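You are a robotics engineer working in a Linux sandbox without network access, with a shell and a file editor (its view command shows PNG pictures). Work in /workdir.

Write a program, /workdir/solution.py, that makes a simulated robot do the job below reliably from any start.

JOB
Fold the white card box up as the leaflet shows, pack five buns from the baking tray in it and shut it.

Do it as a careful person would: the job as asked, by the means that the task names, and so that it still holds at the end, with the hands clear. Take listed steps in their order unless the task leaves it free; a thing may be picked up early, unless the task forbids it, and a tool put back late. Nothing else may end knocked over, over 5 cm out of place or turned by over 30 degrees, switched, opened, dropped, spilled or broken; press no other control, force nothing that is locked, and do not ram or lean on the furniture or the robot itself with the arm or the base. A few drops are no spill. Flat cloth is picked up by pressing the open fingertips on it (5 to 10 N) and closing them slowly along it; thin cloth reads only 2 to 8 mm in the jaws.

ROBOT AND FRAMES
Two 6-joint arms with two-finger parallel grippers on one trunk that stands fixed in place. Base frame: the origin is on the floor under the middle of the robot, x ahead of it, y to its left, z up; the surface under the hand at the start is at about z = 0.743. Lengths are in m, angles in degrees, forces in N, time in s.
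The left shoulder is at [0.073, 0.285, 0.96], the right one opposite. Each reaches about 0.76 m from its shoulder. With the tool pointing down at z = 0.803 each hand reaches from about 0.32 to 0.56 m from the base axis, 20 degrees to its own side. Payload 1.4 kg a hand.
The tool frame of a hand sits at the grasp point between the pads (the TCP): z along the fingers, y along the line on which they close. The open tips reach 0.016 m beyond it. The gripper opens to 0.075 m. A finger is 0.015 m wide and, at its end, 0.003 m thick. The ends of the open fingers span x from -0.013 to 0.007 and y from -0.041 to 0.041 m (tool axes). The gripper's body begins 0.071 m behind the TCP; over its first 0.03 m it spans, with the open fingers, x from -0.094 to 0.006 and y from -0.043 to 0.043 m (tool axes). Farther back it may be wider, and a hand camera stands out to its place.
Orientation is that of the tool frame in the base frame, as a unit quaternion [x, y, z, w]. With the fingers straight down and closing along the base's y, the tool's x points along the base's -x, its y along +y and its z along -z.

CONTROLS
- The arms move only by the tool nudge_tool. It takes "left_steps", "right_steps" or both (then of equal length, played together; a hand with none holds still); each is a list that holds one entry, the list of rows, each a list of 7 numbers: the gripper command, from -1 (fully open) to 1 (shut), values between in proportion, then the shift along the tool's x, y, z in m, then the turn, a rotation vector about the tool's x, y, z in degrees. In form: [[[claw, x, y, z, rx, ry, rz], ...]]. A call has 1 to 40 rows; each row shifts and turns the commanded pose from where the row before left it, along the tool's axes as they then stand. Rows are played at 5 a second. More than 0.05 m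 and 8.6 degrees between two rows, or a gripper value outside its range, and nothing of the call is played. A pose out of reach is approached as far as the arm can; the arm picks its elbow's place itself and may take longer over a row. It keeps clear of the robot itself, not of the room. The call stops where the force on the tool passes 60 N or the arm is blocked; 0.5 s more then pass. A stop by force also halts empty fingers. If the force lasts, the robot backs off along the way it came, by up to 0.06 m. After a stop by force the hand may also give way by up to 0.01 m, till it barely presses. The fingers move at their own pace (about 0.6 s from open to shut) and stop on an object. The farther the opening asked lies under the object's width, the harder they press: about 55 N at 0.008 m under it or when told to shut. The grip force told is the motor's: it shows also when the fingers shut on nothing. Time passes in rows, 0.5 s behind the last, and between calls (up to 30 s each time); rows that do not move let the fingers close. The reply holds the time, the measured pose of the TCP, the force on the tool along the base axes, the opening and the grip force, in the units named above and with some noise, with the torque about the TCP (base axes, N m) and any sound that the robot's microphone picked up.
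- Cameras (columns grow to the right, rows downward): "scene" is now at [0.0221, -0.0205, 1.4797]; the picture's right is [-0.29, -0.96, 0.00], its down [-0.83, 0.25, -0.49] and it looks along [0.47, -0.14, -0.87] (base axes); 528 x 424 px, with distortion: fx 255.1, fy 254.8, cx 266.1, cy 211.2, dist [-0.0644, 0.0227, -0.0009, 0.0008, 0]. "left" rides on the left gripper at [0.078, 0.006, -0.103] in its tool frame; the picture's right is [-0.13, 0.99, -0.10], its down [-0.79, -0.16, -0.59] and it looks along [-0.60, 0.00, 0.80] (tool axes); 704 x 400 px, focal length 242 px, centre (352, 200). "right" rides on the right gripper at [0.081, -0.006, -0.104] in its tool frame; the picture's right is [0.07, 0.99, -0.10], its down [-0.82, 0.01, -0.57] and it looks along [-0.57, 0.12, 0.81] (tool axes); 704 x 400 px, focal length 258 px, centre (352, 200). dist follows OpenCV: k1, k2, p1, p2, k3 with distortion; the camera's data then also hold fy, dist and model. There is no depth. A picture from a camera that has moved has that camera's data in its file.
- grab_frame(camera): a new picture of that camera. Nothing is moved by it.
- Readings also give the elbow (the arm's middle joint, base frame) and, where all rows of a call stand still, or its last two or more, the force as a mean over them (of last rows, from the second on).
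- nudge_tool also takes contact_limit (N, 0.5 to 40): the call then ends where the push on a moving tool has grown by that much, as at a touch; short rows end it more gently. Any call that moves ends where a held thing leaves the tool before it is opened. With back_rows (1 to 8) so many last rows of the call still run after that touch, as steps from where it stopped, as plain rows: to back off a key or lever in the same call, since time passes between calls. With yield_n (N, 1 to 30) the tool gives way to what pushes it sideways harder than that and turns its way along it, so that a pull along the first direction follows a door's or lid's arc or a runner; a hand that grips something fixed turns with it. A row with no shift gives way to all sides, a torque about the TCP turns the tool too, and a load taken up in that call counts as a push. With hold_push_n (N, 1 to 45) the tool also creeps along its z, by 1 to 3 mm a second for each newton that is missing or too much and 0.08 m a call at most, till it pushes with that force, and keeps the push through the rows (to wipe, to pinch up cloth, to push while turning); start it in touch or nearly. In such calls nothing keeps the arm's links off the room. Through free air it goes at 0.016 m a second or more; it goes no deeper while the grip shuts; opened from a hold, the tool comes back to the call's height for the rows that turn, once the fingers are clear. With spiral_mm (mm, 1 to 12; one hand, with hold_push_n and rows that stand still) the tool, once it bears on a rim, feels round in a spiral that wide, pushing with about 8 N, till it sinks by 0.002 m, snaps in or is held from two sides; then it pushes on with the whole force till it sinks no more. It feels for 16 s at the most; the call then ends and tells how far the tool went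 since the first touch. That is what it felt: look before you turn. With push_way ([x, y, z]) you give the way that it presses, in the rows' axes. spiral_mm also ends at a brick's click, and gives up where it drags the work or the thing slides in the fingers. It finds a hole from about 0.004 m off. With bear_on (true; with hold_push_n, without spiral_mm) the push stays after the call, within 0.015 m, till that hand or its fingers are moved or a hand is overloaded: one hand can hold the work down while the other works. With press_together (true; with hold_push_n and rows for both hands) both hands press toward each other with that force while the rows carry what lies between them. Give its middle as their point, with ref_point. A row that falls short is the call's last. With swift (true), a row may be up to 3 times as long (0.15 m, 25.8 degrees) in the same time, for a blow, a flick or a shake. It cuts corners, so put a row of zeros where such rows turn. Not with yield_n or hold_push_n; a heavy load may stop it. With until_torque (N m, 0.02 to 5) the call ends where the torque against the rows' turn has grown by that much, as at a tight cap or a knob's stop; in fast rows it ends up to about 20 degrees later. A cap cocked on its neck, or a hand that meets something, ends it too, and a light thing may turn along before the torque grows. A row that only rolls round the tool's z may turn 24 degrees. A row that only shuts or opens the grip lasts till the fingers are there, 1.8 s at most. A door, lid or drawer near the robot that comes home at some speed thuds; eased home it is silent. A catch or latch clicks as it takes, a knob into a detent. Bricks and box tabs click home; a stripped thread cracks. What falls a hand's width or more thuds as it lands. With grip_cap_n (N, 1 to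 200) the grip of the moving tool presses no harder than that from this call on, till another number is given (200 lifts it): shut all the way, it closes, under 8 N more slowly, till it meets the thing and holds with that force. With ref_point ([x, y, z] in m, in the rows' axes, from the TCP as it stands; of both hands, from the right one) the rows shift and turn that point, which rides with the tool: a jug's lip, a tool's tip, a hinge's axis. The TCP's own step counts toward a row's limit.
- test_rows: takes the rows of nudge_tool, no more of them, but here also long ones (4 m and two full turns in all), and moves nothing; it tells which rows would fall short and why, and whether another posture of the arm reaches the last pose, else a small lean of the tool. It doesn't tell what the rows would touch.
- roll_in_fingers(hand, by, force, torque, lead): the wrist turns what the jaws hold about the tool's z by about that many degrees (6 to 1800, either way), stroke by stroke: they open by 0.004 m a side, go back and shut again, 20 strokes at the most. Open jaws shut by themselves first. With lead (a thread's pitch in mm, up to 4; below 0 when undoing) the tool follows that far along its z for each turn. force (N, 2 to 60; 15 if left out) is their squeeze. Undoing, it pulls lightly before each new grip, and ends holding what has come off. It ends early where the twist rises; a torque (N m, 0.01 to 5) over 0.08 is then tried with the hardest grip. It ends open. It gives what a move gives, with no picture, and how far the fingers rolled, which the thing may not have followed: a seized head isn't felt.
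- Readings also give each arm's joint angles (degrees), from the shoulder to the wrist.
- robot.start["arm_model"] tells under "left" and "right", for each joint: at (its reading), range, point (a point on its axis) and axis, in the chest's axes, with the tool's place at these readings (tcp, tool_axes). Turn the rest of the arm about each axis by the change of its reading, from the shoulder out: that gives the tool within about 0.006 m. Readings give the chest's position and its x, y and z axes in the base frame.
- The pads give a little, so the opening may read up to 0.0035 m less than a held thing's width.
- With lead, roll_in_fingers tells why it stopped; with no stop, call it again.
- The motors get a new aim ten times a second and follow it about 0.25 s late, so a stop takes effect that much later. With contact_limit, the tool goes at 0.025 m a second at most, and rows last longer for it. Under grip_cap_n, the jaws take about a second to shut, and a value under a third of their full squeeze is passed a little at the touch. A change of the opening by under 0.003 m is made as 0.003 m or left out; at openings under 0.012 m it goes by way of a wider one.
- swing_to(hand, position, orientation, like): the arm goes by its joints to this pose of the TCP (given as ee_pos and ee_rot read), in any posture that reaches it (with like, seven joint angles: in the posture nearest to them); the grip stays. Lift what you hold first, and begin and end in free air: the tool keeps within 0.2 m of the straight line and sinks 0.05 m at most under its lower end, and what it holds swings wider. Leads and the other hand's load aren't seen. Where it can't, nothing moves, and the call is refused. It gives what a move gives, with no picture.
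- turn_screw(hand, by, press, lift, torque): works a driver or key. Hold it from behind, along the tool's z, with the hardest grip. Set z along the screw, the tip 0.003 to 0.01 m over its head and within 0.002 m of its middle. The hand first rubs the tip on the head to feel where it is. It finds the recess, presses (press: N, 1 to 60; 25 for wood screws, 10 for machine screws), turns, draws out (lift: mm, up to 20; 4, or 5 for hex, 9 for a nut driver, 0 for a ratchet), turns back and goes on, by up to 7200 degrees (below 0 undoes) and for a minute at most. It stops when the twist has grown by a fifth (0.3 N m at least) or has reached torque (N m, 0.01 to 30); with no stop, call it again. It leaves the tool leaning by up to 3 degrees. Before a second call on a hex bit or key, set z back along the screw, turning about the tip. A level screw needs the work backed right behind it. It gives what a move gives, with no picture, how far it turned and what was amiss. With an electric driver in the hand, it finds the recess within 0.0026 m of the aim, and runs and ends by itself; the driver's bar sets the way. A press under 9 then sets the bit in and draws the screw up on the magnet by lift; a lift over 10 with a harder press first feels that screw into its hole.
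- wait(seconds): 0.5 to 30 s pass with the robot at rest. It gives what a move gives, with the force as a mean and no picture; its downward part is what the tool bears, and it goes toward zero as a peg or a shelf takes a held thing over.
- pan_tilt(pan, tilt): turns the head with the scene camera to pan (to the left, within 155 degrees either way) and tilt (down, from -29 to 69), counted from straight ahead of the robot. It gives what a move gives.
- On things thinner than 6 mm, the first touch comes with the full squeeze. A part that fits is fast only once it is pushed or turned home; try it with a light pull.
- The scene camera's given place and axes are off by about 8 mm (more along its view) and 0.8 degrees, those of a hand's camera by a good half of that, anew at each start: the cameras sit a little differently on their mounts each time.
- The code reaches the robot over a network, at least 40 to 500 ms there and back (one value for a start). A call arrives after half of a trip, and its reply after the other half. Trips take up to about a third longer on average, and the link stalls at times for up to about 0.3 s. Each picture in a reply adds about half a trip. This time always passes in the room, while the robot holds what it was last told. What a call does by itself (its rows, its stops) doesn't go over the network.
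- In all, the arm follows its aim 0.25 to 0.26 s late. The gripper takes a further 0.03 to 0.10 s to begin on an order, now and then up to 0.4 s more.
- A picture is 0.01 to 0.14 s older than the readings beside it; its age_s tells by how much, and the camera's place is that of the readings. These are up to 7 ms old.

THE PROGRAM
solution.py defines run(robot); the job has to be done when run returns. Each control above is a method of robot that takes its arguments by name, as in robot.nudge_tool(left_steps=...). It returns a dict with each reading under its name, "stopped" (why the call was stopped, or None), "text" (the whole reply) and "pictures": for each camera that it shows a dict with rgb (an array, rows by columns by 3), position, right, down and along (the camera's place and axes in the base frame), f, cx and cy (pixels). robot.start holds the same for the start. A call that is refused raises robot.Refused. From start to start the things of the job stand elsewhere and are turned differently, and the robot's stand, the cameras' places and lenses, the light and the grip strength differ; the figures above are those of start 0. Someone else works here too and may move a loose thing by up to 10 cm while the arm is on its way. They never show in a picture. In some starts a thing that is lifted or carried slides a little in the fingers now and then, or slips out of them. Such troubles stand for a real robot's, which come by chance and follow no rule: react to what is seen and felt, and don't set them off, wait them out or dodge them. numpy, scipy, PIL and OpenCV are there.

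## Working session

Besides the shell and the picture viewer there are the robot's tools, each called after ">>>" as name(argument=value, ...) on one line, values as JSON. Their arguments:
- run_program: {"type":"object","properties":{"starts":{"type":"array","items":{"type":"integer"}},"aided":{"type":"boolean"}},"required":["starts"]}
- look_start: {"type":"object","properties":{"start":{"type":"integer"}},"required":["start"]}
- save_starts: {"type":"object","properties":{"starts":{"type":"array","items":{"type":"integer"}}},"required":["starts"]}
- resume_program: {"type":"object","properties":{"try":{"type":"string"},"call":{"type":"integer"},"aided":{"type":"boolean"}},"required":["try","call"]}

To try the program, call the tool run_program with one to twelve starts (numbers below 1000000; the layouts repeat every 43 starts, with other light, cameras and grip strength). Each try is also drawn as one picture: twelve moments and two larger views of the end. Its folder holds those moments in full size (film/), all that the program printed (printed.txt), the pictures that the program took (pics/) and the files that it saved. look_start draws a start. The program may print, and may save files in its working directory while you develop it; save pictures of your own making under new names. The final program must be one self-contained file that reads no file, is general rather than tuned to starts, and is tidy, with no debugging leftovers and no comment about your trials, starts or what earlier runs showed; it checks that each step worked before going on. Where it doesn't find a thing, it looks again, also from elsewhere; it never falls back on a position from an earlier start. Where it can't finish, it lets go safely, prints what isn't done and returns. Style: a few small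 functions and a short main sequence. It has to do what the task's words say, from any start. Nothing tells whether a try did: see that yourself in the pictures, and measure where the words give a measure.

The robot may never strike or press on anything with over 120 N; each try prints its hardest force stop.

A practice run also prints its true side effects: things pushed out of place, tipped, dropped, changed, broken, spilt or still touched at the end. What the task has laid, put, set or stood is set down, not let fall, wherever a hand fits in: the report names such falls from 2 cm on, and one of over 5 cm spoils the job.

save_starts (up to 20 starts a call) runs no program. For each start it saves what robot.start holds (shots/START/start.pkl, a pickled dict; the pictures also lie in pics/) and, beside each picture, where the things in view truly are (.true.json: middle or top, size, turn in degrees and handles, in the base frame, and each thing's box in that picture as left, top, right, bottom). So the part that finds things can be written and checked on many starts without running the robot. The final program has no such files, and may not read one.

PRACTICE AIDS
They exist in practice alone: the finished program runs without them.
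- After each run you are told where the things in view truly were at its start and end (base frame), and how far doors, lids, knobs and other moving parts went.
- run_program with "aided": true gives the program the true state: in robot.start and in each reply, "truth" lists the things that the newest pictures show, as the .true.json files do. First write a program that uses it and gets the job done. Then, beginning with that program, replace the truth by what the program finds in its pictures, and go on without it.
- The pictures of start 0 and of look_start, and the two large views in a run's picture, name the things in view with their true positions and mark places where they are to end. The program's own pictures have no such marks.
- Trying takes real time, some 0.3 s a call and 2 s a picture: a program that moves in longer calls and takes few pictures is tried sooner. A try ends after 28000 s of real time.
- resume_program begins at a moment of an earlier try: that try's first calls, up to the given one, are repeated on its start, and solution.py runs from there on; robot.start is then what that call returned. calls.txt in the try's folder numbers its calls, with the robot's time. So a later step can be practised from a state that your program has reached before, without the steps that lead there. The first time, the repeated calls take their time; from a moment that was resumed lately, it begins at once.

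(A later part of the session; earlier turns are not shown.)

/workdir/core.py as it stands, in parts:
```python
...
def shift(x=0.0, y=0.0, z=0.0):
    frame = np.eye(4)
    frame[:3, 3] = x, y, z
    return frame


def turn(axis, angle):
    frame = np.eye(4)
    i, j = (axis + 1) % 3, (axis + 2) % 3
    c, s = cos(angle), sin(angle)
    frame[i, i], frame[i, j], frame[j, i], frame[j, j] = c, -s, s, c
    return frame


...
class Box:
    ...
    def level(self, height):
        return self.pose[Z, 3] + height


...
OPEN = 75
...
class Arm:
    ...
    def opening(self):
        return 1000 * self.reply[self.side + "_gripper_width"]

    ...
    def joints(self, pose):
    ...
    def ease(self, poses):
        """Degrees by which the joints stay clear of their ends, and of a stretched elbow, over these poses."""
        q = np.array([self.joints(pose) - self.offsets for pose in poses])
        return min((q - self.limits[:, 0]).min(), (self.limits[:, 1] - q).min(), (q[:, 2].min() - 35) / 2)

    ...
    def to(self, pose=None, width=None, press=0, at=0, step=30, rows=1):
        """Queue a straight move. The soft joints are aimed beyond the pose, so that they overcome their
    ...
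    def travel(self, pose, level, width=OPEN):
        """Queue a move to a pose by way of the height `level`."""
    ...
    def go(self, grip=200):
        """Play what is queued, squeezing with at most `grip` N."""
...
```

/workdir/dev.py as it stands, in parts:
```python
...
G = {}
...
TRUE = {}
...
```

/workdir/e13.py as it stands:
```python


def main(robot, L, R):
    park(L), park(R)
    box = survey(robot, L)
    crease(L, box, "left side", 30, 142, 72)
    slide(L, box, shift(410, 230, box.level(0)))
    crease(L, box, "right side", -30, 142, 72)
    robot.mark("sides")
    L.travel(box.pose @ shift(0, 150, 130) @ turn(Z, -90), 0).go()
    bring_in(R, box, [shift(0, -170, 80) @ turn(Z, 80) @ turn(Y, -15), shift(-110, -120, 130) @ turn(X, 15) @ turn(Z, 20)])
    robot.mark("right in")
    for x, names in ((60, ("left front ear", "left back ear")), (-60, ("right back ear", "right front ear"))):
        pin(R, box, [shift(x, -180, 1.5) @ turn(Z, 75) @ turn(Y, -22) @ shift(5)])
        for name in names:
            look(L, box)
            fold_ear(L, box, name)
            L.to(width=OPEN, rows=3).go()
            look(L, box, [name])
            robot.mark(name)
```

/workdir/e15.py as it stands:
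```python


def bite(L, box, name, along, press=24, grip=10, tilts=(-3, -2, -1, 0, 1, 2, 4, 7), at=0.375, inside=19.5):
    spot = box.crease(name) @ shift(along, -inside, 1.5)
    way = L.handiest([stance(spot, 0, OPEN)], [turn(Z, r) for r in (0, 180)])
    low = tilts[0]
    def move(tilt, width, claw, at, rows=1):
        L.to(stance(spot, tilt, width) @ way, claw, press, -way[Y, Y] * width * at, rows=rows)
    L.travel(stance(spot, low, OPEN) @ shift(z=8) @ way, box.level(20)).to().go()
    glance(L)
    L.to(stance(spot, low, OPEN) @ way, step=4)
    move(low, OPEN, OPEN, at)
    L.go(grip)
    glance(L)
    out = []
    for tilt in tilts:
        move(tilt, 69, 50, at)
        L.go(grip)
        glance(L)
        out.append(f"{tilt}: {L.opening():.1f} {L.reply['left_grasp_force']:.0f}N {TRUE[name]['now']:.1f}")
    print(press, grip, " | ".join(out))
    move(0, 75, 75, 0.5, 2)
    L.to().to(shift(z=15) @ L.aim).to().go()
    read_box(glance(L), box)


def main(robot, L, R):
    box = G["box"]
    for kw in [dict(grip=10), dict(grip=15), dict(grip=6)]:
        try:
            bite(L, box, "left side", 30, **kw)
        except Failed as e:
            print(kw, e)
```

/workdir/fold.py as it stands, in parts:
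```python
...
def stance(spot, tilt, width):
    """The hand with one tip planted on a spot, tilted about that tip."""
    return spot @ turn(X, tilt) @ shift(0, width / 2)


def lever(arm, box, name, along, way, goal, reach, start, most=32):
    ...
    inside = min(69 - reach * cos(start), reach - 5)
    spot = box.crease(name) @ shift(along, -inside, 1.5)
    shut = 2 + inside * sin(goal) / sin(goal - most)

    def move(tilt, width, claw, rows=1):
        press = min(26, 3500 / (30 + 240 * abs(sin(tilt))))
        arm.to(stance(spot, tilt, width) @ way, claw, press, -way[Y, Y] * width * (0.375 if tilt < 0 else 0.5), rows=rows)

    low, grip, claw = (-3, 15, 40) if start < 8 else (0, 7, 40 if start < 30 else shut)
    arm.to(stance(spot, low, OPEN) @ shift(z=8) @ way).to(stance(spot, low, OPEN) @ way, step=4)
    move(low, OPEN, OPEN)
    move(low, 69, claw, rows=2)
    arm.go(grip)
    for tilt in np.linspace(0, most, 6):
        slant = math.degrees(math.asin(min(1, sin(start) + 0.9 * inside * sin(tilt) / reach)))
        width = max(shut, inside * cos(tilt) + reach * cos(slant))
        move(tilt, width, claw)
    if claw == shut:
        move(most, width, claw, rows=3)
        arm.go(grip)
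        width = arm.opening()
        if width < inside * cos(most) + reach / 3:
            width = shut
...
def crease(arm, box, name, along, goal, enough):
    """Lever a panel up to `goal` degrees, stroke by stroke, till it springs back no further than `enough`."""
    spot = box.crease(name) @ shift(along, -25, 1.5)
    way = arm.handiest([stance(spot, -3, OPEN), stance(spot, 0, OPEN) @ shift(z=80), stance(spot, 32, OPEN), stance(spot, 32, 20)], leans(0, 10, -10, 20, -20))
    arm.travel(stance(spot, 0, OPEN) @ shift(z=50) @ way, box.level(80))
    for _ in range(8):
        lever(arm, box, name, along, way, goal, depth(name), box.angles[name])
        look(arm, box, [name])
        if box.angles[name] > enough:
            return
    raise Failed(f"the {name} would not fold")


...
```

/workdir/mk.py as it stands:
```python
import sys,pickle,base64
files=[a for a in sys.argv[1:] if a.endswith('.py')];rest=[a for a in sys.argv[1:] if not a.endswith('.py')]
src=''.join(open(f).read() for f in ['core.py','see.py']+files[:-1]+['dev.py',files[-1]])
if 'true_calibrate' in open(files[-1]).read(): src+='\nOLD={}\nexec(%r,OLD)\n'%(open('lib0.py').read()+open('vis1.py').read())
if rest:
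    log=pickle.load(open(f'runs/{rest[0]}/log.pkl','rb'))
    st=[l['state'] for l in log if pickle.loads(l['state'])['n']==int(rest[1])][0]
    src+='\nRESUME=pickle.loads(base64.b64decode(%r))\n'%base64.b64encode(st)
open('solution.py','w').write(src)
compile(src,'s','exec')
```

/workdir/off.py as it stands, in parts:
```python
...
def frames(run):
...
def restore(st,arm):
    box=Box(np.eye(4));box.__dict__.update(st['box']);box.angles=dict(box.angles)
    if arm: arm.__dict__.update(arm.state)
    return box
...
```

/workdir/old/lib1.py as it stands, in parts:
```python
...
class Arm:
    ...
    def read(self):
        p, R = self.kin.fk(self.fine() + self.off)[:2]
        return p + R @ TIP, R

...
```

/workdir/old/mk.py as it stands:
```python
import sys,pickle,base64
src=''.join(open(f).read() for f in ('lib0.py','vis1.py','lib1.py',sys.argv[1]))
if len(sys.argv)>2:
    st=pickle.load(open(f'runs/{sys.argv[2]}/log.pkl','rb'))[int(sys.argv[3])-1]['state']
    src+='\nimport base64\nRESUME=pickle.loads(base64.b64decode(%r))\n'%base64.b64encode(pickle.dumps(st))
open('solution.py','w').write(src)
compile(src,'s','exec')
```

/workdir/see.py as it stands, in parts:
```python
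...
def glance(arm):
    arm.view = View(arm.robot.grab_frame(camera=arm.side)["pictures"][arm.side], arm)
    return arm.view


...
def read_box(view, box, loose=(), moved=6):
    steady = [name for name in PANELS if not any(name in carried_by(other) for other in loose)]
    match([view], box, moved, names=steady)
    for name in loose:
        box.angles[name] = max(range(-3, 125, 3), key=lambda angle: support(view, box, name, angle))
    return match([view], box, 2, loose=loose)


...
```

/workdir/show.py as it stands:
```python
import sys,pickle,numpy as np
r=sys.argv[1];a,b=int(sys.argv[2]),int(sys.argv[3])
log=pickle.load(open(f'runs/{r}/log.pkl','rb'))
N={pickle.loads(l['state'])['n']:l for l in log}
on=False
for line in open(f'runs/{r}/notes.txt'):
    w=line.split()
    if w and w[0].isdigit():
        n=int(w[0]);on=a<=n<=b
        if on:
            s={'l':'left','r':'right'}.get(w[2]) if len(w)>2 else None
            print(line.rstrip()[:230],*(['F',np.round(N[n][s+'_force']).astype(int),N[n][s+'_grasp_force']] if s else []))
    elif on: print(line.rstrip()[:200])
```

>>> resume_program(try="024_start8", call=10, aided=true)

```text
start 8: the program ran to its end; ended at 83 s after 68 calls; force stops 0; side effects: the hand isn't clear of bun box; picture: runs/025_start8/film.png
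truly, at the start (base frame, m): white card box middle [0.441, 0.195, 0.743], turned 11.0 degrees; bun middle [0.519, -0.124, 0.759], turned -74.0 degrees; white card box inside top [0.44, 0.196, 0.744], turned 11.0 degrees; bun middle [0.367, -0.158, 0.759], turned 98.0 degrees; bun middle [0.461, -0.17, 0.759], turned 111.0 degrees; bun middle [0.408, -0.231, 0.759], turned -46.0 degrees; bun middle [0.565, -0.178, 0.759], turned 106.0 degrees; white card box left front ear middle [0.35, 0.052, 0.743], turned to -0.0 degrees (shut 90.0, open 0.0); white card box left side middle [0.327, 0.173, 0.743], turned to 0.0 degrees (shut 90.0, open 0.0); white card box front wall middle [0.463, 0.075, 0.743], turned to -0.0 degrees (shut 90.0, open 0.0); white card box wall top middle [0.469, 0.048, 0.743], turned to -0.0 degrees (shut 90.0, open 0.0); white card box inner wall middle [0.474, 0.021, 0.743], turned to 0.0 degrees (shut 90.0, open 0.0); white card box left back ear middle [0.304, 0.291, 0.743], turned to 0.0 degrees (shut 90.0, open 0.0); white card box back wall middle [0.418, 0.314, 0.743], turned to -0.0 degrees (shut 90.0, open 0.0); baking tray middle [0.467, -0.178, 0.746], turned 107.0 degrees; white card box right front ear middle [0.578, 0.096, 0.743], turned to -0.0 degrees (shut 90.0, open 0.0)
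truly, at the end (base frame, m): white card box middle [0.437, 0.194, 0.743], turned 11.0 degrees; bun middle [0.519, -0.124, 0.759], turned -74.0 degrees; white card box inside top [0.436, 0.196, 0.744], turned 11.0 degrees; bun middle [0.367, -0.158, 0.759], turned 98.0 degrees; bun middle [0.461, -0.17, 0.759], turned 111.0 degrees; bun middle [0.408, -0.231, 0.759], turned -46.0 degrees; bun middle [0.565, -0.178, 0.759], turned 106.0 degrees; white card box left side middle [0.323, 0.172, 0.743], turned to 0.0 degrees (shut 90.0, open 0.0); white card box left back ear middle [0.3, 0.29, 0.743], turned to 0.1 degrees (shut 90.0, open 0.0); white card box back wall middle [0.413, 0.313, 0.743], turned to 0.0 degrees (shut 90.0, open 0.0); white card box left front ear middle [0.346, 0.052, 0.743], turned to 0.0 degrees (shut 90.0, open 0.0); white card box front wall middle [0.46, 0.075, 0.743], turned to 0.0 degrees (shut 90.0, open 0.0); white card box left lid wing middle [0.286, 0.41, 0.743], turned to 0.0 degrees (shut 90.0, open 0.0); white card box wall top middle [0.465, 0.048, 0.743], turned to -0.0 degrees (shut 90.0, open 0.0); white card box right side middle [0.551, 0.216, 0.743], turned to 0.0 degrees (shut 90.0, open 0.0); white card box lid middle [0.391, 0.427, 0.743], turned to -0.0 degrees (shut 90.0, open 0.0)
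truly, parts that move: white card box left front ear turns from 90 (shut) to 0 (open) degrees: -0 at the start, -0 to -0 on the way, 0 at the end; white card box left side turns from 90 (shut) to 0 (open) degrees: 0 at the start, 0 to 12.3 on the way, 0 at the end; white card box front wall turns from 90 (shut) to 0 (open) degrees: -0 at the start, -0 to -0 on the way, 0 at the end; white card box wall top turns from 90 (shut) to 0 (open) degrees: -0 at the start, -0 to -0 on the way, -0 at the end; white card box inner wall turns from 90 (shut) to 0 (open) degrees: 0 at the start, 0 to 0 on the way, -0 at the end; white card box left back ear turns from 90 (shut) to 0 (open) degrees: 0 at the start, 0 to 0.1 on the way, 0.1 at the end; white card box back wall turns from 90 (shut) to 0 (open) degrees: -0 at the start, -0 to -0 on the way, 0 at the end; white card box right front ear turns from 90 (shut) to 0 (open) degrees: -0 at the start, -0 to -0 on the way, -0 at the end
24 10 -3: 67.0 2N 0.1 | -2: 66.1 11N 1.0 | -1: 65.9 10N 2.3 | 0: 65.9 10N 3.7 | 1: 65.9 10N 5.2 | 2: 65.7 10N 6.1 | 4: 65.7 8N 9.1 | 7: 51.0 0N 0.0
24 15 -3: 63.0 11N 0.1 | -2: 63.0 11N 0.8 | -1: 62.8 10N 2.1 | 0: 62.8 10N 3.6 | 1: 62.8 10N 5.0 | 2: 62.8 10N 6.0 | 4: 62.4 14N 8.8 | 7: 62.2 13N 12.3
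24 6 -3: 64.7 9N 0.1 | -2: 64.7 9N 1.0 | -1: 64.7 8N 2.0 | 0: 64.7 8N 3.1 | 1: 64.5 8N 4.8 | 2: 64.5 8N 5.8 | 4: 64.3 6N 8.4 | 7: 64.3 6N 11.4
```

```bash
cd /workdir && python3 show.py 025_start8 11 50 | cut -c1-130; cat > crop.py <<'E'
import sys,pickle,numpy as np,cv2
r=sys.argv[1];ns=[int(a) for a in sys.argv[3:]];x0,y0,x1,y1,s,cols=map(int,sys.argv[2].split(','))
log=pickle.load(open(f'runs/{r}/log.pkl','rb'))
N={pickle.loads(l['state'])['n']:l for l in log}
ims=[]
for n in ns:
    p=list(N[n]['pictures'].values())[0]
    im=cv2.resize(np.asarray(p['rgb'])[y0:y1,x0:x1,::-1],None,fx=s,fy=s,interpolation=cv2.INTER_CUBIC)
    cv2.putText(im,str(n),(4,16),0,.5,(0,0,255));ims.append(im)
ims+=[ims[0]*0]*(-len(ims)%cols)
cv2.imwrite('v/a.png',np.vstack([np.hstack(ims[i:i+cols]) for i in range(0,len(ims),cols)]))
E
python3 crop.py 025_start8 240,130,460,260,2,3 12 14 16 18 22 28 30 32 34 36 38 52
```

```text
13 30s l [-111   30    7] err [-1  0  0  0  0  0] w 75.0/75 | box 441 195 743 11 F [-1  0  1] 0.1
15 32s l [-117   34   -3] err [-7  4 -2  1  2  0] w 75.0/75 | box 441 195 743 11 F [-3  2 26] 0.1
17 34s l [-113   33   -2] err [-7  3 -1  1  1  0] w 67.0/50 | box 439 194 743 11 F [ 0 -2 22] 2.4
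19 35s l [-112   32   -1] err [-6  2 -1  1  1  0] w 66.1/50 | box 439 194 743 11 F [-3  1 25] 10.7
21 36s l [-113   33    0] err [-6  3 -1  1  1  0] w 65.9/50 | box 439 194 743 11 Ls2 F [-2 -1 25] 10.1
23 38s l [-112   32    0] err [-5  2 -1  1  1  0] w 65.9/50 | box 439 194 743 11 Ls4 F [-5 -3 25] 9.5
25 39s l [-112   32    1] err [-6  2 -1  1  1  0] w 65.9/50 | box 439 194 743 11 Ls5 F [-3  0 26] 10.2
27 40s l [-112   32    1] err [-6  2 -1  1  1  0] w 65.7/50 | box 439 194 743 11 Ls6 F [-3 -1 24] 9.9
29 42s l [-112   32    3] err [-5  2 -1  1  1  0] w 65.7/50 | box 439 194 743 11 Ls9 F [-3 -1 25] 8.3
31 43s l [-106   31    3] err [ 0  1 -2  1  0 -1] w 51.0/50 | box 438 193 743 11 F [-1  2 25] 0.1
33 46s l [-110   30   16] err [-1  0  0  0  0  0] w 75.0/75 | box 439 194 743 11 F [-1 -1 -3] 0.0
35 49s l [-111   29    7] err [-1 -1 -1  0  0  0] w 75.0/75 | box 439 194 743 11 F [ 0 -1  1] 0.1
37 51s l [-118   32   -3] err [-8  2 -2  0  2  0] w 74.8/75 | box 439 194 743 11 F [ 0  0 26] 0.1
39 52s l [-112   31   -2] err [-5  1 -1  1  1  0] w 63.0/50 | box 437 193 743 11 F [-2  1 26] 10.8
41 54s l [-112   31   -2] err [-5  1 -2  1  1  0] w 63.0/50 | box 437 193 743 11 F [-2 -2 26] 10.9
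43 55s l [-111   31    0] err [-5  1 -1  1  1  0] w 62.8/50 | box 437 193 743 11 Ls2 F [-2 -1 24] 10.4
45 56s l [-111   31    0] err [-5  1 -1  1  1  0] w 62.8/50 | box 437 193 743 11 Ls3 F [-2 -1 25] 10.3
47 58s l [-111   31    1] err [-4  1 -1  1  1  0] w 62.8/50 | box 437 193 743 11 Ls5 F [-3 -2 23] 10.2
49 59s l [-111   31    1] err [-4  1 -1  0  1  0] w 62.8/50 | box 437 193 743 11 Ls6 F [-1 -2 25] 9.6
```

View /workdir/v/a.png

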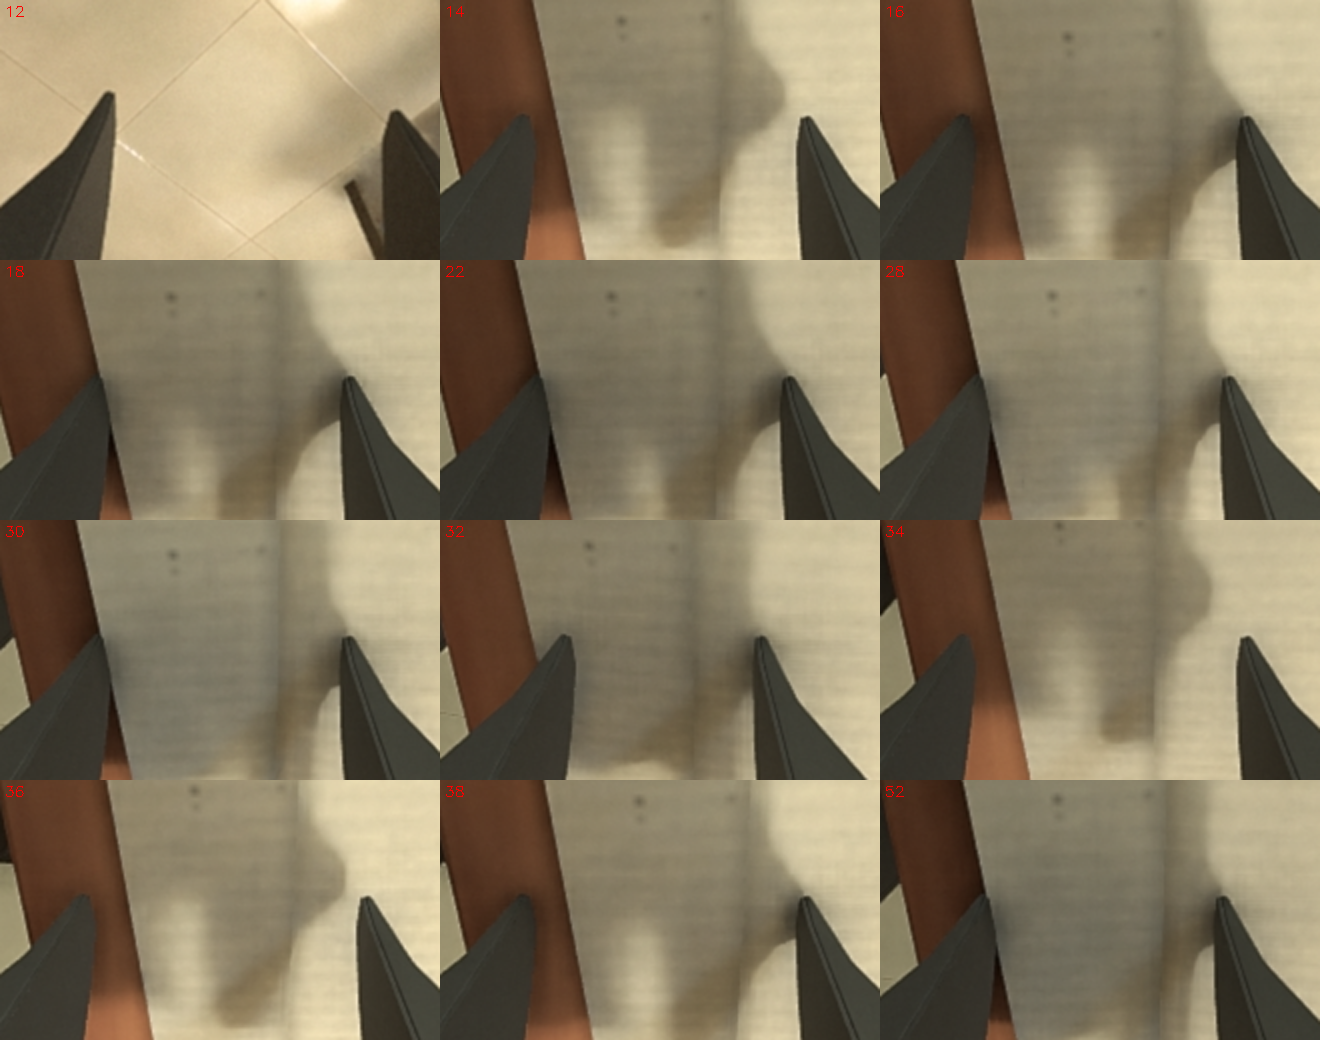

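```bash
cd /workdir && python3 - <<'E'
s=open('fold.py').read()
s=s.replace("press = min(26, 3500","press = min(25, 3500")
s=s.replace('''    low, grip, claw = (-3, 15, 40) if start < 8 else (0, 7, 40 if start < 30 else shut)
    arm.to(stance(spot, low, OPEN) @ shift(z=8) @ way).to(stance(spot, low, OPEN) @ way, step=4)
    move(low, OPEN, OPEN)
    move(low, 69, claw, rows=2)
    arm.go(grip)
    for tilt in np.linspace(0, most, 6):
''','''    low, grip, claw = (-2.5, 13, 40) if start < 8 else (0, 8, 40 if start < 30 else shut)
    arm.travel(stance(spot, low, OPEN) @ shift(z=8) @ way, box.level(80)).to(stance(spot, low, OPEN) @ way, step=4)
    move(low, OPEN, OPEN)
    move(low, OPEN, OPEN, rows=3)
    move(low, 69, claw, rows=2)
    arm.go(grip)
    for tilt in [*np.arange(low, 0, 0.5), *np.linspace(0, most, 6)]:
''')
s=s.replace("    arm.travel(stance(spot, 0, OPEN) @ shift(z=50) @ way, box.level(80))\n","")
open('fold.py','w').write(s)
s=open('core.py').read()
s=s.replace("1 + int","1 + int")
open('core.py','w').write(s)
E
sed -i 's/142, 72/142, 66/' e13.py; python3 mk.py fold.py e13.py
```

```text
(no output)
```

>>> run_program(starts=[7,8], aided=true)

```text
start 7: the program ran to its end; ended at 212 s after 80 calls; force stops 0; side effects: bun box inner is still touched; picture: runs/026_start7/film.png
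truly, at the start (base frame, m): white card box middle [0.414, 0.245, 0.733], turned -1.0 degrees; bun middle [0.472, -0.262, 0.748], turned 77.0 degrees; white card box inside top [0.414, 0.246, 0.734], turned -1.0 degrees; bun middle [0.467, -0.172, 0.748], turned -101.0 degrees; bun middle [0.406, -0.224, 0.748], turned 42.0 degrees; bun middle [0.528, -0.089, 0.748], turned -33.0 degrees; bun middle [0.431, -0.041, 0.748], turned 81.0 degrees; white card box front wall middle [0.412, 0.123, 0.733], turned to -0.0 degrees (shut 90.0, open 0.0); white card box left front ear middle [0.296, 0.124, 0.733], turned to -0.0 degrees (shut 90.0, open 0.0); white card box wall top middle [0.412, 0.096, 0.733], turned to -0.0 degrees (shut 90.0, open 0.0); baking tray middle [0.461, -0.153, 0.736], turned -12.0 degrees; white card box inner wall middle [0.412, 0.068, 0.733], turned to 0.0 degrees (shut 90.0, open 0.0); white card box left side middle [0.297, 0.246, 0.733], turned to 0.0 degrees (shut 90.0, open 0.0); white card box right front ear middle [0.528, 0.121, 0.733], turned to -0.0 degrees (shut 90.0, open 0.0); white card box right side middle [0.53, 0.243, 0.733], turned to 0.0 degrees (shut 90.0, open 0.0); white card box back wall middle [0.415, 0.366, 0.733], turned to -0.0 degrees (shut 90.0, open 0.0)
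truly, at the end (base frame, m): white card box middle [0.421, 0.24, 0.733], turned -5.0 degrees; white card box inside top [0.421, 0.242, 0.734], turned -5.0 degrees; bun middle [0.528, -0.089, 0.748], turned -33.0 degrees; bun middle [0.431, -0.041, 0.748], turned 81.0 degrees; white card box right front ear middle [0.507, 0.11, 0.757], turned to 0.0 degrees (shut 90.0, open 0.0); white card box inner wall middle [0.405, 0.065, 0.733], turned to 0.5 degrees (shut 90.0, open 0.0); white card box wall top middle [0.408, 0.092, 0.733], turned to -0.0 degrees (shut 90.0, open 0.0); white card box front wall middle [0.41, 0.12, 0.733], turned to -0.5 degrees (shut 90.0, open 0.0); white card box left front ear middle [0.311, 0.128, 0.756], turned to 1.4 degrees (shut 90.0, open 0.0); white card box left side middle [0.321, 0.25, 0.756], turned to 67.8 degrees (shut 90.0, open 0.0); white card box right side middle [0.518, 0.232, 0.757], turned to 75.9 degrees (shut 90.0, open 0.0); baking tray middle [0.461, -0.153, 0.736], turned -12.0 degrees; white card box left back ear middle [0.332, 0.37, 0.755], turned to 0.0 degrees (shut 90.0, open 0.0); white card box back wall middle [0.432, 0.361, 0.733], turned to 0.0 degrees (shut 90.0, open 0.0); white card box right back ear middle [0.529, 0.352, 0.756], turned to 0.0 degrees (shut 90.0, open 0.0); card box leaflet middle [0.749, 0.202, 0.864], turned -89.0 degrees
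truly, parts that move: white card box front wall turns from 90 (shut) to 0 (open) degrees: -0 at the start, -0.5 to -0 on the way, -0.5 at the end; white card box left front ear turns from 90 (shut) to 0 (open) degrees: -0 at the start, -0 to 1.4 on the way, 1.4 at the end; white card box wall top turns from 90 (shut) to 0 (open) degrees: -0 at the start, -0.2 to -0 on the way, -0 at the end; white card box inner wall turns from 90 (shut) to 0 (open) degrees: 0 at the start, 0 to 0.5 on the way, 0.5 at the end; white card box left side turns from 90 (shut) to 0 (open) degrees: 0 at the start, 0 to 119.7 on the way, 67.8 at the end; white card box right front ear turns from 90 (shut) to 0 (open) degrees: -0 at the start, -0 to -0 on the way, 0 at the end; white card box right side turns from 90 (shut) to 0 (open) degrees: 0 at the start, 0 to 133 on the way, 75.9 at the end; white card box back wall turns from 90 (shut) to 0 (open) degrees: -0 at the start, -0.1 to 0.1 on the way, 0 at the end
67 sides box 404 232 733 1 Ls68 Rs76
72 right in box 404 232 733 1 Ls68 Rs?76
Traceback (most recent call last):
  File "solution.py", line 752, in run
    main(spy, G["left"], G["right"])
    ~~~~^^^^^^^^^^^^^^^^^^^^^^^^^^^^
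  File "solution.py", line 792, in main
    look(L, box, [name])
    ~~~~^^^^^^^^^^^^^^^^
  File "solution.py", line 761, in g
    r = f(arm, box, *a, **k)
  File "solution.py", line 490, in look
    arm.travel(spot, spot[Z, 3]).to().go()
    ~~~~~~~~~~~~~~~~~~~~~~~~~~~~~~~~~~~~^^
  File "solution.py", line 233, in go
    raise Failed(f"the {self.side} arm was stopped on its way")
<run_path>.Failed: the left arm was stopped on its way

start 8: the program ran to its end; ended at 149 s after 50 calls; force stops 0; side effects: none; picture: runs/026_start8/film.png
truly, at the start (base frame, m): white card box middle [0.441, 0.195, 0.743], turned 11.0 degrees; bun middle [0.519, -0.124, 0.759], turned -74.0 degrees; white card box inside top [0.44, 0.196, 0.744], turned 11.0 degrees; bun middle [0.367, -0.158, 0.759], turned 98.0 degrees; bun middle [0.461, -0.17, 0.759], turned 111.0 degrees; bun middle [0.408, -0.231, 0.759], turned -46.0 degrees; bun middle [0.565, -0.178, 0.759], turned 106.0 degrees; white card box left front ear middle [0.35, 0.052, 0.743], turned to -0.0 degrees (shut 90.0, open 0.0); white card box left side middle [0.327, 0.173, 0.743], turned to 0.0 degrees (shut 90.0, open 0.0); white card box front wall middle [0.463, 0.075, 0.743], turned to -0.0 degrees (shut 90.0, open 0.0); white card box wall top middle [0.469, 0.048, 0.743], turned to -0.0 degrees (shut 90.0, open 0.0); white card box inner wall middle [0.474, 0.021, 0.743], turned to 0.0 degrees (shut 90.0, open 0.0); white card box left back ear middle [0.304, 0.291, 0.743], turned to 0.0 degrees (shut 90.0, open 0.0); white card box back wall middle [0.418, 0.314, 0.743], turned to -0.0 degrees (shut 90.0, open 0.0); baking tray middle [0.467, -0.178, 0.746], turned 107.0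 degrees; white card box right front ear middle [0.578, 0.096, 0.743], turned to -0.0 degrees (shut 90.0, open 0.0)
truly, at the end (base frame, m): white card box middle [0.428, 0.187, 0.743], turned 11.0 degrees; bun middle [0.519, -0.124, 0.759], turned -74.0 degrees; white card box inside top [0.428, 0.189, 0.744], turned 11.0 degrees; bun middle [0.367, -0.158, 0.759], turned 98.0 degrees; bun middle [0.461, -0.17, 0.759], turned 111.0 degrees; bun middle [0.408, -0.231, 0.759], turned -46.0 degrees; bun middle [0.565, -0.178, 0.759], turned 106.0 degrees; white card box back wall middle [0.406, 0.306, 0.743], turned to -0.0 degrees (shut 90.0, open 0.0); white card box lid middle [0.384, 0.42, 0.743], turned to 0.0 degrees (shut 90.0, open 0.0); white card box left back ear middle [0.292, 0.284, 0.743], turned to 0.0 degrees (shut 90.0, open 0.0); white card box left lid wing middle [0.279, 0.404, 0.743], turned to 0.0 degrees (shut 90.0, open 0.0); white card box right back ear middle [0.52, 0.327, 0.743], turned to 0.0 degrees (shut 90.0, open 0.0); white card box right lid wing middle [0.488, 0.443, 0.743], turned to 0.0 degrees (shut 90.0, open 0.0); white card box left side middle [0.314, 0.165, 0.743], turned to 0.4 degrees (shut 90.0, open 0.0); white card box lid flap middle [0.364, 0.53, 0.743], turned to 0.0 degrees (shut 90.0, open 0.0); white card box right side middle [0.542, 0.208, 0.743], turned to 0.0 degrees (shut 90.0, open 0.0)
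truly, parts that move: white card box left front ear turns from 90 (shut) to 0 (open) degrees: -0 at the start, -0 to -0 on the way, 0 at the end; white card box left side turns from 90 (shut) to 0 (open) degrees: 0 at the start, 0 to 0.5 on the way, 0.4 at the end; white card box front wall turns from 90 (shut) to 0 (open) degrees: -0 at the start, -0 to -0 on the way, 0 at the end; white card box wall top turns from 90 (shut) to 0 (open) degrees: -0 at the start, -0 to -0 on the way, -0 at the end; white card box inner wall turns from 90 (shut) to 0 (open) degrees: 0 at the start, 0 to 0 on the way, 0 at the end; white card box left back ear turns from 90 (shut) to 0 (open) degrees: 0 at the start, 0 to 0 on the way, 0 at the end; white card box back wall turns from 90 (shut) to 0 (open) degrees: -0 at the start, -0 to -0 on the way, -0 at the end; white card box right front ear turns from 90 (shut) to 0 (open) degrees: -0 at the start, -0 to -0 on the way, -0 at the end
Traceback (most recent call last):
  File "solution.py", line 752, in run
    main(spy, G["left"], G["right"])
    ~~~~^^^^^^^^^^^^^^^^^^^^^^^^^^^^
  File "solution.py", line 779, in main
    crease(L, box, "left side", 30, 142, 66)
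    ~~~~~~^^^^^^^^^^^^^^^^^^^^^^^^^^^^^^^^^^
  File "solution.py", line 619, in crease
    raise Failed(f"the {name} would not fold")
<run_path>.Failed: the left side would not fold
```

```bash
cd /workdir && python3 show.py 026_start8 11 50 | grep -v "75.0/75\|74../75" | cut -c1-130;  python3 show.py 026_start7 38 80 | cut -c1-230
```

```text
11 34s l [-117   36   -5] err [-11   6  -5   2   2   0] w 63.8/40 | box 439 194 743 11 F [-3 -2 26] 11.5
12 38s l [-96  33  11] err [ 4  3 -7  1 -1  0] w 42.0/40 | box 438 195 743 11 F [ 0  0 20] 0.0
    look 0.90 pose err [ 3.3  2.2  8.7 -0.6] off [ 0.  -0.  -0.1 -0.2 -0.2 -0. ]
16 50s l [-117   36   -4] err [-10   6  -4   2   2   0] w 66.6/40 | box 438 194 743 11 F [-3  0 27] 13.0
17 52s l [-97  33  13] err [ 3  3 -6  1  0  0] w 46.6/40 | box 437 194 743 11 F [-1  0 23] 0.0
    look 0.90 pose err [ 3.8  2.1  8.7 -0.6] off [ 0.  -0.  -0.  -0.2 -0.2 -0. ]
21 64s l [-117   34   -5] err [-11   4  -5   2   2  -1] w 66.8/40 | box 436 193 743 11 F [ 0  0 26] 13.0
22 67s l [-96  32  13] err [ 3  2 -5  1 -1  0] w 48.7/40 | box 436 193 743 11 F [ 2  1 22] 0.1
    look 0.90 pose err [ 3.1  2.8  8.7 -0.7] off [ 0.  -0.  -0.1 -0.2 -0.2 -0. ]
26 79s l [-117   35   -5] err [-10   5  -5   1   2   0] w 67.0/40 | box 435 192 743 11 F [ 0  1 26] 10.9
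27 83s l [-93  32  11] err [ 6  2 -8  1 -2  0] w 39.7/40 | box 435 192 743 11 F [ 4  0 21] 0.1
    look 0.90 pose err [ 3.7  2.   8.7 -0.7] off [ 0.  -0.  -0.1 -0.2 -0.2 -0. ]
31 95s l [-116   35   -4] err [-10   5  -4   2   2   0] w 66.6/40 | box 434 192 743 11 F [-3  0 29] 14.4
32 98s l [-97  32  13] err [ 3  2 -6  1 -1  0] w 46.6/40 | box 433 192 743 11 F [-1  0 23] 0.1
    look 0.89 pose err [ 3.6  2.5  8.7 -0.7] off [ 0.  -0.  -0.1 -0.2 -0.2 -0. ]
36 110s l [-117   35   -4] err [-11   5  -4   2   2   0] w 65.7/40 | box 432 191 743 11 F [-1  1 28] 10.9
37 113s l [-95  32  13] err [ 4  2 -6  1 -1  0] w 44.7/40 | box 432 191 743 11 F [ 2  1 20] 0.0
    look 0.89 pose err [ 2.6  2.5  8.7 -0.7] off [ 0.  -0.  -0.1 -0.2 -0.2 -0. ]
41 124s l [-118   35   -4] err [-11   5  -4   2   2   0] w 67.0/40 | box 430 189 743 11 F [-4  1 28] 10.0
42 128s l [-94  33  11] err [ 5  3 -8  1 -1  0] w 39.1/40 | box 429 189 743 11 F [-1  0 21] 0.1
    look 0.90 pose err [ 3.8  2.7  8.7 -0.7] off [ 0.  -0.  -0.1 -0.2 -0.2 -0. ]
46 140s l [-116   33   -4] err [-10   3  -4   2   2   0] w 65.7/40 | box 429 187 743 11 F [ 0 -1 24] 12.7
47 143s l [-97  29  13] err [ 2 -1 -6  1 -1  0] w 46.0/40 | box 428 187 743 11 F [-3  0 21] 0.1
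    look 0.90 pose err [ 3.7  2.5  8.7 -0.8] off [ 0.  -0.  -0.1 -0.2 -0.1 -0. ]
38 102s l [-111  -16   75] err [0 3 0 0 0 0] w 74.7/75 | box 408 233 733 1 Ls68 F [ 1  0 -1] 0.0
39 104s l [-53 143  93] err [-1  3 -2  0  0  0] w 74.7/75 | box 408 233 733 1 Ls68 F [-1  0  0] 0.1
    look 0.84 pose err [-1.6  2.2  0.6  0. ] off [ 0.   0.   0.   0.1  0.1 -0. ]
41 114s l [94 54 85] err [-13  24  85   0  -1  16] w 74.7/40 | box 408 233 733 1 Ls68 F [-8  1 -1] 0.0
42 118s l [107  29  -2] err [ 0 -1 -2  0  0  0] w 66.7/40 | box 408 232 733 1 Ls68 F [ 4 -1 24] 13.8
43 121s l [94 30 13] err [-6  0 -5 -1  1  0] w 61.0/40 | box 408 232 733 1 Ls68 Rs47 F [ 2  0 22] 9.4
44 123s l [108  33  19] err [-1  3 -1  1  0  0] w 75.0/75 | box 408 232 733 1 Ls68 Rs18 F [ 2  0 -2] 0.1
45 126s l [-12  33  92] err [-1  2 -3  0  0  0] w 75.0/75 | box 408 232 733 1 Ls68 Rs18 F [ 1 -1  0] 0.0
    look 0.75 pose err [-0.7  1.7  0.6  0. ] off [-0.   0.   0.   0.1  0.1  0. ]
47 132s l [103  30  -1] err [-1  0 -2 -1  0  0] w 69.0/40 | box 408 232 733 1 Ls68 Rs19 F [ 2  0 24] 17.2
48 134s l [88 30 13] err [-7  0 -4 -1  1  0] w 60.7/40 | box 408 232 733 1 Ls68 Rs63 F [ 0 -1 23] 5.1
49 136s l [105  33  17] err [-1  3 -4  0  0  0] w 74.7/75 | box 407 232 733 1 Ls68 Rs28 F [ 0  0 -1] 0.0
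50 138s l [107  33  93] err [ 0  3 -2  0  0  0] w 74.7/75 | box 407 232 733 1 Ls68 Rs28 F [ 1  1 -2] 0.0
    look 0.82 pose err [-4.1  1.8  0.6  0.3] off [-0.   0.1  0.1  0.2  0.1  0. ]
52 143s l [101  30  -1] err [ 0  0 -3 -1  0  0] w 68.3/40 | box 406 232 733 1 Ls68 Rs29 F [-3  1 25] 14.3
53 145s l [86 28 11] err [-4 -2 -5 -1  1  0] w 52.9/40 | box 404 232 733 1 Ls68 Rs73 F [ 2  0 18] 5.3
54 147s l [103  33  20] err [ 0  3 -1  0  0  0] w 74.5/75 | box 404 232 733 1 Ls68 Rs35 F [ 2  0 -1] 0.0
55 149s l [102  33  94] err [-1  3 -1  0  0  0] w 74.5/75 | box 404 232 733 1 Ls68 Rs35 F [0 0 0] 0.1
    look 0.83 pose err [-3.9  1.1  0.6  0.2] off [-0.   0.1  0.1  0.2  0.   0. ]
57 154s l [97 29 -1] err [ 0 -1 -3  0  0  0] w 68.8/21 | box 404 232 733 1 Ls68 Rs36 F [-3  1 24] 13.7
58 157s l [80 30 10] err [-4  0 -5 -1  1  0] w 51.5/21 | box 404 232 733 1 Ls68 Rs86 F [-2  0 20] 6.1
59 159s l [98 32 18] err [-2  2 -2  0  0  0] w 74.5/75 | box 404 232 733 1 Ls68 Rs42 F [0 1 1] 0.1
60 161s l [99 33 93] err [-1  3 -2  0  0  0] w 74.5/75 | box 404 232 733 1 Ls68 Rs42 F [ 0  1 -1] 0.0
    look 0.82 pose err [-3.9  1.1  0.6  0.1] off [-0.   0.1  0.1  0.1  0.   0. ]
62 166s l [92 30 -2] err [-2  0 -3  0  0  0] w 69.0/23 | box 404 232 733 1 Ls68 Rs45 F [ 1 -1 23] 5.0
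63 169s l [65 30  4] err [-9  0 -7 -1  2  0] w 29.4/23 | box 404 232 733 1 Ls68 Rs121 F [-2  0 21] 0.0
64 174s l [63 31  3] err [-6  1 -5 -1  1  0] w 24.6/23 | box 404 232 733 1 Ls68 Rs133 F [ 1 -1 20] 2.3
65 176s l [93 32 19] err [-3  2 -1  0  1  0] w 75.0/75 | box 404 232 733 1 Ls68 Rs76 F [ 0  0 -1] 0.0
66 178s l [96 31 96] err [-1  1  1  0  0  0] w 75.0/75 | box 404 232 733 1 Ls68 Rs76 F [ 2  0 -1] 0.1
    look 0.73 pose err [-4.9  1.   0.6  0.5] off [-0.   0.1  0.1  0.2  0.   0. ]
## sides
68 181s l [ -2 151 128] err [-2  1 -2  0  0  0] w 75.0/75 | box 404 232 733 1 Ls68 Rs76 F [ 1 -1  0] 0.1
69 188s r [  -3 -170   78] err [-3  0 -2  0  0  0] w 75.0/75 | box 404 232 733 1 Ls?68 Rs?76 F [-1 -1  0] 0.2
71 191s r [-111 -121  128] err [-1 -1 -2  0  0  0] w 75.0/75 | box 404 232 733 1 Ls68 Rs?76 F [2 2 0] 0.0
    calibrate 0.65 pose err [14.2 17.5 -6.4 -3.3] off [-0.2 -0.2 -0.4  1.4 -3.9 -3.7]
## right in
73 196s r [  58 -177   13] err [-3 -1 10  0  0  0] w 0.0/0 | box 404 232 733 1 Ls?68 Rs76 F [ 0  1 16] 16.0
74 198s l [ -5  83 128] err [-3  3 -2  0  1  0] w 75.0/75 | box 404 232 733 1 Ls?68 Rs76 F [-2  1  0] 0.0
    look 0.84 pose err [-0.5  1.3  0.6  0.1] off [ 0.  -0.  -0.  -0.   0.1 -0. ]
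76 207s l [-91 -68  42] err [-9 -4  0 -2  2  0] w 0.0/0 | box 421 240 733 -5 Ls85 Rs76 F [ 0 -2  1] 27.3
77 208s l [-91 -68  42] err [-9 -4  0 -2  2  0] w 0.0/0 | box 421 240 733 -5 Ls85 Rs76 F [-1 -1  0] 27.2
78 209s l [-73 -79  78] err [-1  1  3  0  0  0] w 0.0/0 | box 421 240 733 -5 Ls68 Rs76 F [-2  1 -1] 27.9
79 211s l [-72 -79  78] err [0 1 3 0 0 0] w 75.0/75 | box 421 240 733 -5 Ls68 Rs76 F [1 0 0] 0.1
80 212s l [ -70 -119   95] err [ 3 31  0  0  0  0] w 75.0/75 | box 421 240 733 -5 Ls68 Rs76 left hand out of reach, approached as far as the arm can: row 3 (row 3: the arm would meet the other arm; short by 0.006 m and 0.0 degrees
```

```bash
cd /workdir && cat > j.py <<'E'
import sys,pickle,numpy as np
for a in sys.argv[1:]:
    if '_' in a:
        N={pickle.loads(l['state'])['n']:l for l in pickle.load(open(f'runs/{a}/log.pkl','rb'))};print(a);continue
    s='right' if a[0]=='r' else 'left'
    l=N[int(a.strip('r'))]
    print(a,l[s+'_joint angles'],l[s+'_force'],l[s+'_ft_torque'],l[s+'_gripper_width'],l[s+'_grasp_force'])
E
python3 j.py 026_start8 11 16 21 025_start8 13 15 17 19 21 39 026_start7 11 42
```

```text
026_start8
11 [5.9, 25.7, 0.0, 136.1, 21.8, 84.6, 106.3] [-3.0, -2.3, 25.8] [0.19, -1.37, 0.3] 0.0638 11.5
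16 [5.7, 25.7, 0.0, 136.1, 22.1, 84.7, 106.4] [-3.0, 0.4, 27.3] [0.11, -1.5, 0.2] 0.0666 13.0
21 [6.3, 25.6, 0.0, 136.3, 21.7, 84.7, 106.1] [0.3, 0.5, 25.7] [-0.02, -1.15, -0.11] 0.0668 13.0
025_start8
13 [26.8, 29.5, 0.0, 121.7, 32.5, 94.2, -53.4] [-1.0, -0.4, 0.6] [-0.04, 0.0, 0.0] 0.075 0.1
15 [26.7, 31.6, 0.0, 121.5, 32.5, 93.7, -53.5] [-2.7, 1.5, 26.4] [-0.16, -1.24, -0.04] 0.075 0.1
17 [26.6, 31.7, 0.0, 121.1, 32.5, 94.0, -53.7] [0.1, -2.4, 21.8] [-0.17, -0.85, -0.02] 0.067 2.4
19 [26.5, 32.3, 0.0, 119.9, 33.8, 93.9, -53.7] [-2.6, 1.1, 25.4] [-0.13, -1.12, -0.09] 0.0661 10.7
21 [26.2, 32.7, 0.0, 118.9, 35.2, 93.4, -54.0] [-2.0, -1.1, 25.1] [-0.06, -1.23, -0.13] 0.0659 10.1
39 [27.7, 31.8, 0.0, 120.9, 32.6, 94.1, -52.2] [-1.7, 0.9, 26.5] [-0.18, -1.18, 0.05] 0.063 10.8
026_start7
11 [-3.7, 21.3, 0.0, 142.9, 15.8, 92.1, 85.2] [-1.0, 1.7, 24.0] [-0.23, -0.85, -0.11] 0.0669 14.5
42 [10.2, 59.2, 0.0, 70.3, 53.4, 91.2, -79.6] [3.6, -1.4, 24.3] [0.01, 0.91, 0.36] 0.0667 13.8
```

```bash
cd /workdir && sed -i 's/way = L.handiest(\[stance(spot, 0, OPEN)\], \[turn(Z, r) for r in (0, 180)\])/way = turn(Z, 0)/; s/for kw in \[dict(grip=10), dict(grip=15), dict(grip=6)\]/for kw in [dict(grip=10), dict(grip=10, tilts=(-6,-5,-4,-3,-2,-1,0,2))]/' e15.py && python3 - <<'E'
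exec(open('/workdir/off.py').read())
st,cam,arm,p=[f for f in frames('024_start8') if f[0]['n']==10][0]
box=restore(st,arm)
spot = box.crease("left side") @ shift(30, -19.5, 1.5)
for r in (0,180): print(r, arm.joints(spot@shift(0,37)@turn(Z,r)), arm.ease([spot@shift(0,37)@turn(Z,r)]))
print(arm.limits)
E
python3 mk.py fold.py e15.py 024_start8 10
```

```text
0 [ 11.6  25.6 129.4  24.9  90.  112. ] 6.290956298178003
180 [ 25.7  32.2 117.9  30.   90.  -53.9] 41.62650694693107
[[-148.  173.]
 [ -88.  118.]
 [   2.  175.]
 [ -88.   88.]
 [   2.  178.]
 [-118.  118.]]
```

```bash
cd /workdir && sed -i 's/way = turn(Z, 0)/way = L.handiest([stance(spot, -3, OPEN), stance(spot, 0, OPEN) @ shift(z=80), stance(spot, 32, OPEN), stance(spot, 32, 20)], leans(0, 10, -10, 20, -20)); note(twist(way))/' e15.py && python3 mk.py fold.py e15.py 024_start8 10
```

```text
(no output)
```

>>> resume_program(try="024_start8", call=10, aided=true)

```text
start 8: the program ran to its end; ended at 66 s after 46 calls; force stops 0; side effects: the hand isn't clear of bun box; picture: runs/027_start8/film.png
truly, at the start (base frame, m): white card box middle [0.441, 0.195, 0.743], turned 11.0 degrees; bun middle [0.519, -0.124, 0.759], turned -74.0 degrees; white card box inside top [0.44, 0.196, 0.744], turned 11.0 degrees; bun middle [0.367, -0.158, 0.759], turned 98.0 degrees; bun middle [0.461, -0.17, 0.759], turned 111.0 degrees; bun middle [0.408, -0.231, 0.759], turned -46.0 degrees; bun middle [0.565, -0.178, 0.759], turned 106.0 degrees; white card box left front ear middle [0.35, 0.052, 0.743], turned to -0.0 degrees (shut 90.0, open 0.0); white card box left side middle [0.327, 0.173, 0.743], turned to 0.0 degrees (shut 90.0, open 0.0); white card box front wall middle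 [0.463, 0.075, 0.743], turned to -0.0 degrees (shut 90.0, open 0.0); white card box wall top middle [0.469, 0.048, 0.743], turned to -0.0 degrees (shut 90.0, open 0.0); white card box inner wall middle [0.474, 0.021, 0.743], turned to 0.0 degrees (shut 90.0, open 0.0); white card box left back ear middle [0.304, 0.291, 0.743], turned to 0.0 degrees (shut 90.0, open 0.0); white card box back wall middle [0.418, 0.314, 0.743], turned to -0.0 degrees (shut 90.0, open 0.0); baking tray middle [0.467, -0.178, 0.746], turned 107.0 degrees; white card box right front ear middle [0.578, 0.096, 0.743], turned to -0.0 degrees (shut 90.0, open 0.0)
truly, at the end (base frame, m): white card box middle [0.44, 0.19, 0.743], turned 11.0 degrees; bun middle [0.519, -0.124, 0.759], turned -74.0 degrees; white card box inside top [0.44, 0.192, 0.744], turned 11.0 degrees; bun middle [0.367, -0.158, 0.759], turned 98.0 degrees; bun middle [0.461, -0.17, 0.759], turned 111.0 degrees; bun middle [0.408, -0.231, 0.759], turned -46.0 degrees; bun middle [0.565, -0.178, 0.759], turned 106.0 degrees; white card box left side middle [0.326, 0.169, 0.743], turned to 0.4 degrees (shut 90.0, open 0.0); white card box left back ear middle [0.304, 0.288, 0.743], turned to 0.0 degrees (shut 90.0, open 0.0); white card box back wall middle [0.418, 0.309, 0.743], turned to -0.0 degrees (shut 90.0, open 0.0); white card box left front ear middle [0.348, 0.049, 0.743], turned to 0.0 degrees (shut 90.0, open 0.0); white card box front wall middle [0.462, 0.071, 0.743], turned to 0.0 degrees (shut 90.0, open 0.0); white card box left lid wing middle [0.292, 0.407, 0.743], turned to 0.0 degrees (shut 90.0, open 0.0); white card box wall top middle [0.467, 0.044, 0.743], turned to -0.0 degrees (shut 90.0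, open 0.0); white card box right side middle [0.554, 0.211, 0.743], turned to 0.0 degrees (shut 90.0, open 0.0); white card box lid middle [0.397, 0.423, 0.743], turned to 0.0 degrees (shut 90.0, open 0.0)
truly, parts that move: white card box left front ear turns from 90 (shut) to 0 (open) degrees: -0 at the start, -0 to -0 on the way, 0 at the end; white card box left side turns from 90 (shut) to 0 (open) degrees: 0 at the start, 0 to 12.2 on the way, 0.4 at the end; white card box front wall turns from 90 (shut) to 0 (open) degrees: -0 at the start, -0 to -0 on the way, 0 at the end; white card box wall top turns from 90 (shut) to 0 (open) degrees: -0 at the start, -0 to -0 on the way, -0 at the end; white card box inner wall turns from 90 (shut) to 0 (open) degrees: 0 at the start, 0 to 0 on the way, 0 at the end; white card box left back ear turns from 90 (shut) to 0 (open) degrees: 0 at the start, 0 to 0 on the way, 0 at the end; white card box back wall turns from 90 (shut) to 0 (open) degrees: -0 at the start, -0 to -0 on the way, -0 at the end; white card box right front ear turns from 90 (shut) to 0 (open) degrees: -0 at the start, -0 to -0 on the way, -0 at the end
24 10 -3: 64.0 14N 0.2 | -2: 63.4 12N 1.1 | -1: 63.4 12N 1.9 | 0: 63.2 12N 3.6 | 1: 63.2 11N 4.2 | 2: 63.2 10N 5.9 | 4: 63.0 11N 8.2 | 7: 63.0 9N 12.2
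24 10 -6: 59.6 10N 0.0 | -5: 59.4 9N 0.3 | -4: 59.4 8N 0.8 | -3: 59.4 8N 2.1 | -2: 59.4 8N 3.0 | -1: 59.2 8N 4.1 | 0: 59.2 8N 5.0 | 2: 59.2 7N 7.5
```

```bash
cd /workdir && cat > e15.py <<'E'


def bite(L, box, name, along, press=24, grip=10, tilts=(-2.5, 3, 6, 8, 10, 12, 14, 17, 20, 25, 30), at=0.5, inside=19.5):
    spot = box.crease(name) @ shift(along, -inside, 1.5)
    way = turn(Z, 180)
    low = tilts[0]
    def move(tilt, width, claw, at, rows=1):
        L.to(stance(spot, tilt, width) @ way, claw, press, -way[Y, Y] * width * at, rows=rows)
    L.travel(stance(spot, low, OPEN) @ shift(z=8) @ way, box.level(20))
    L.to(stance(spot, low, OPEN) @ way, step=4)
    move(low, OPEN, OPEN, at)
    L.go(grip)
    out = []
    w = 69
    for tilt in tilts:
        move(tilt, w, 40, at)
        L.go(grip)
        w = L.opening()
        out.append(f"{tilt}: {L.opening():.1f} {L.reply['left_grasp_force']:.0f}N {TRUE[name]['now']:.1f}")
        if w < 52: break
    print(press, grip, " | ".join(out))
    move(0, 75, 75, 0.5, 2)
    L.to().to(shift(z=15) @ L.aim).to().go()
    print("rest", TRUE[name]['now'])
    read_box(glance(L), box)


def main(robot, L, R):
    box = G["box"]
    for kw in [dict(grip=5), dict(grip=8), dict(grip=11), dict(grip=14), dict(grip=18)]:
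        try:
            bite(L, box, "left side", 30, **kw)
        except Failed as e:
            print(kw, e)
E
python3 mk.py fold.py e15.py 024_start8 10
```

```text
(no output)
```

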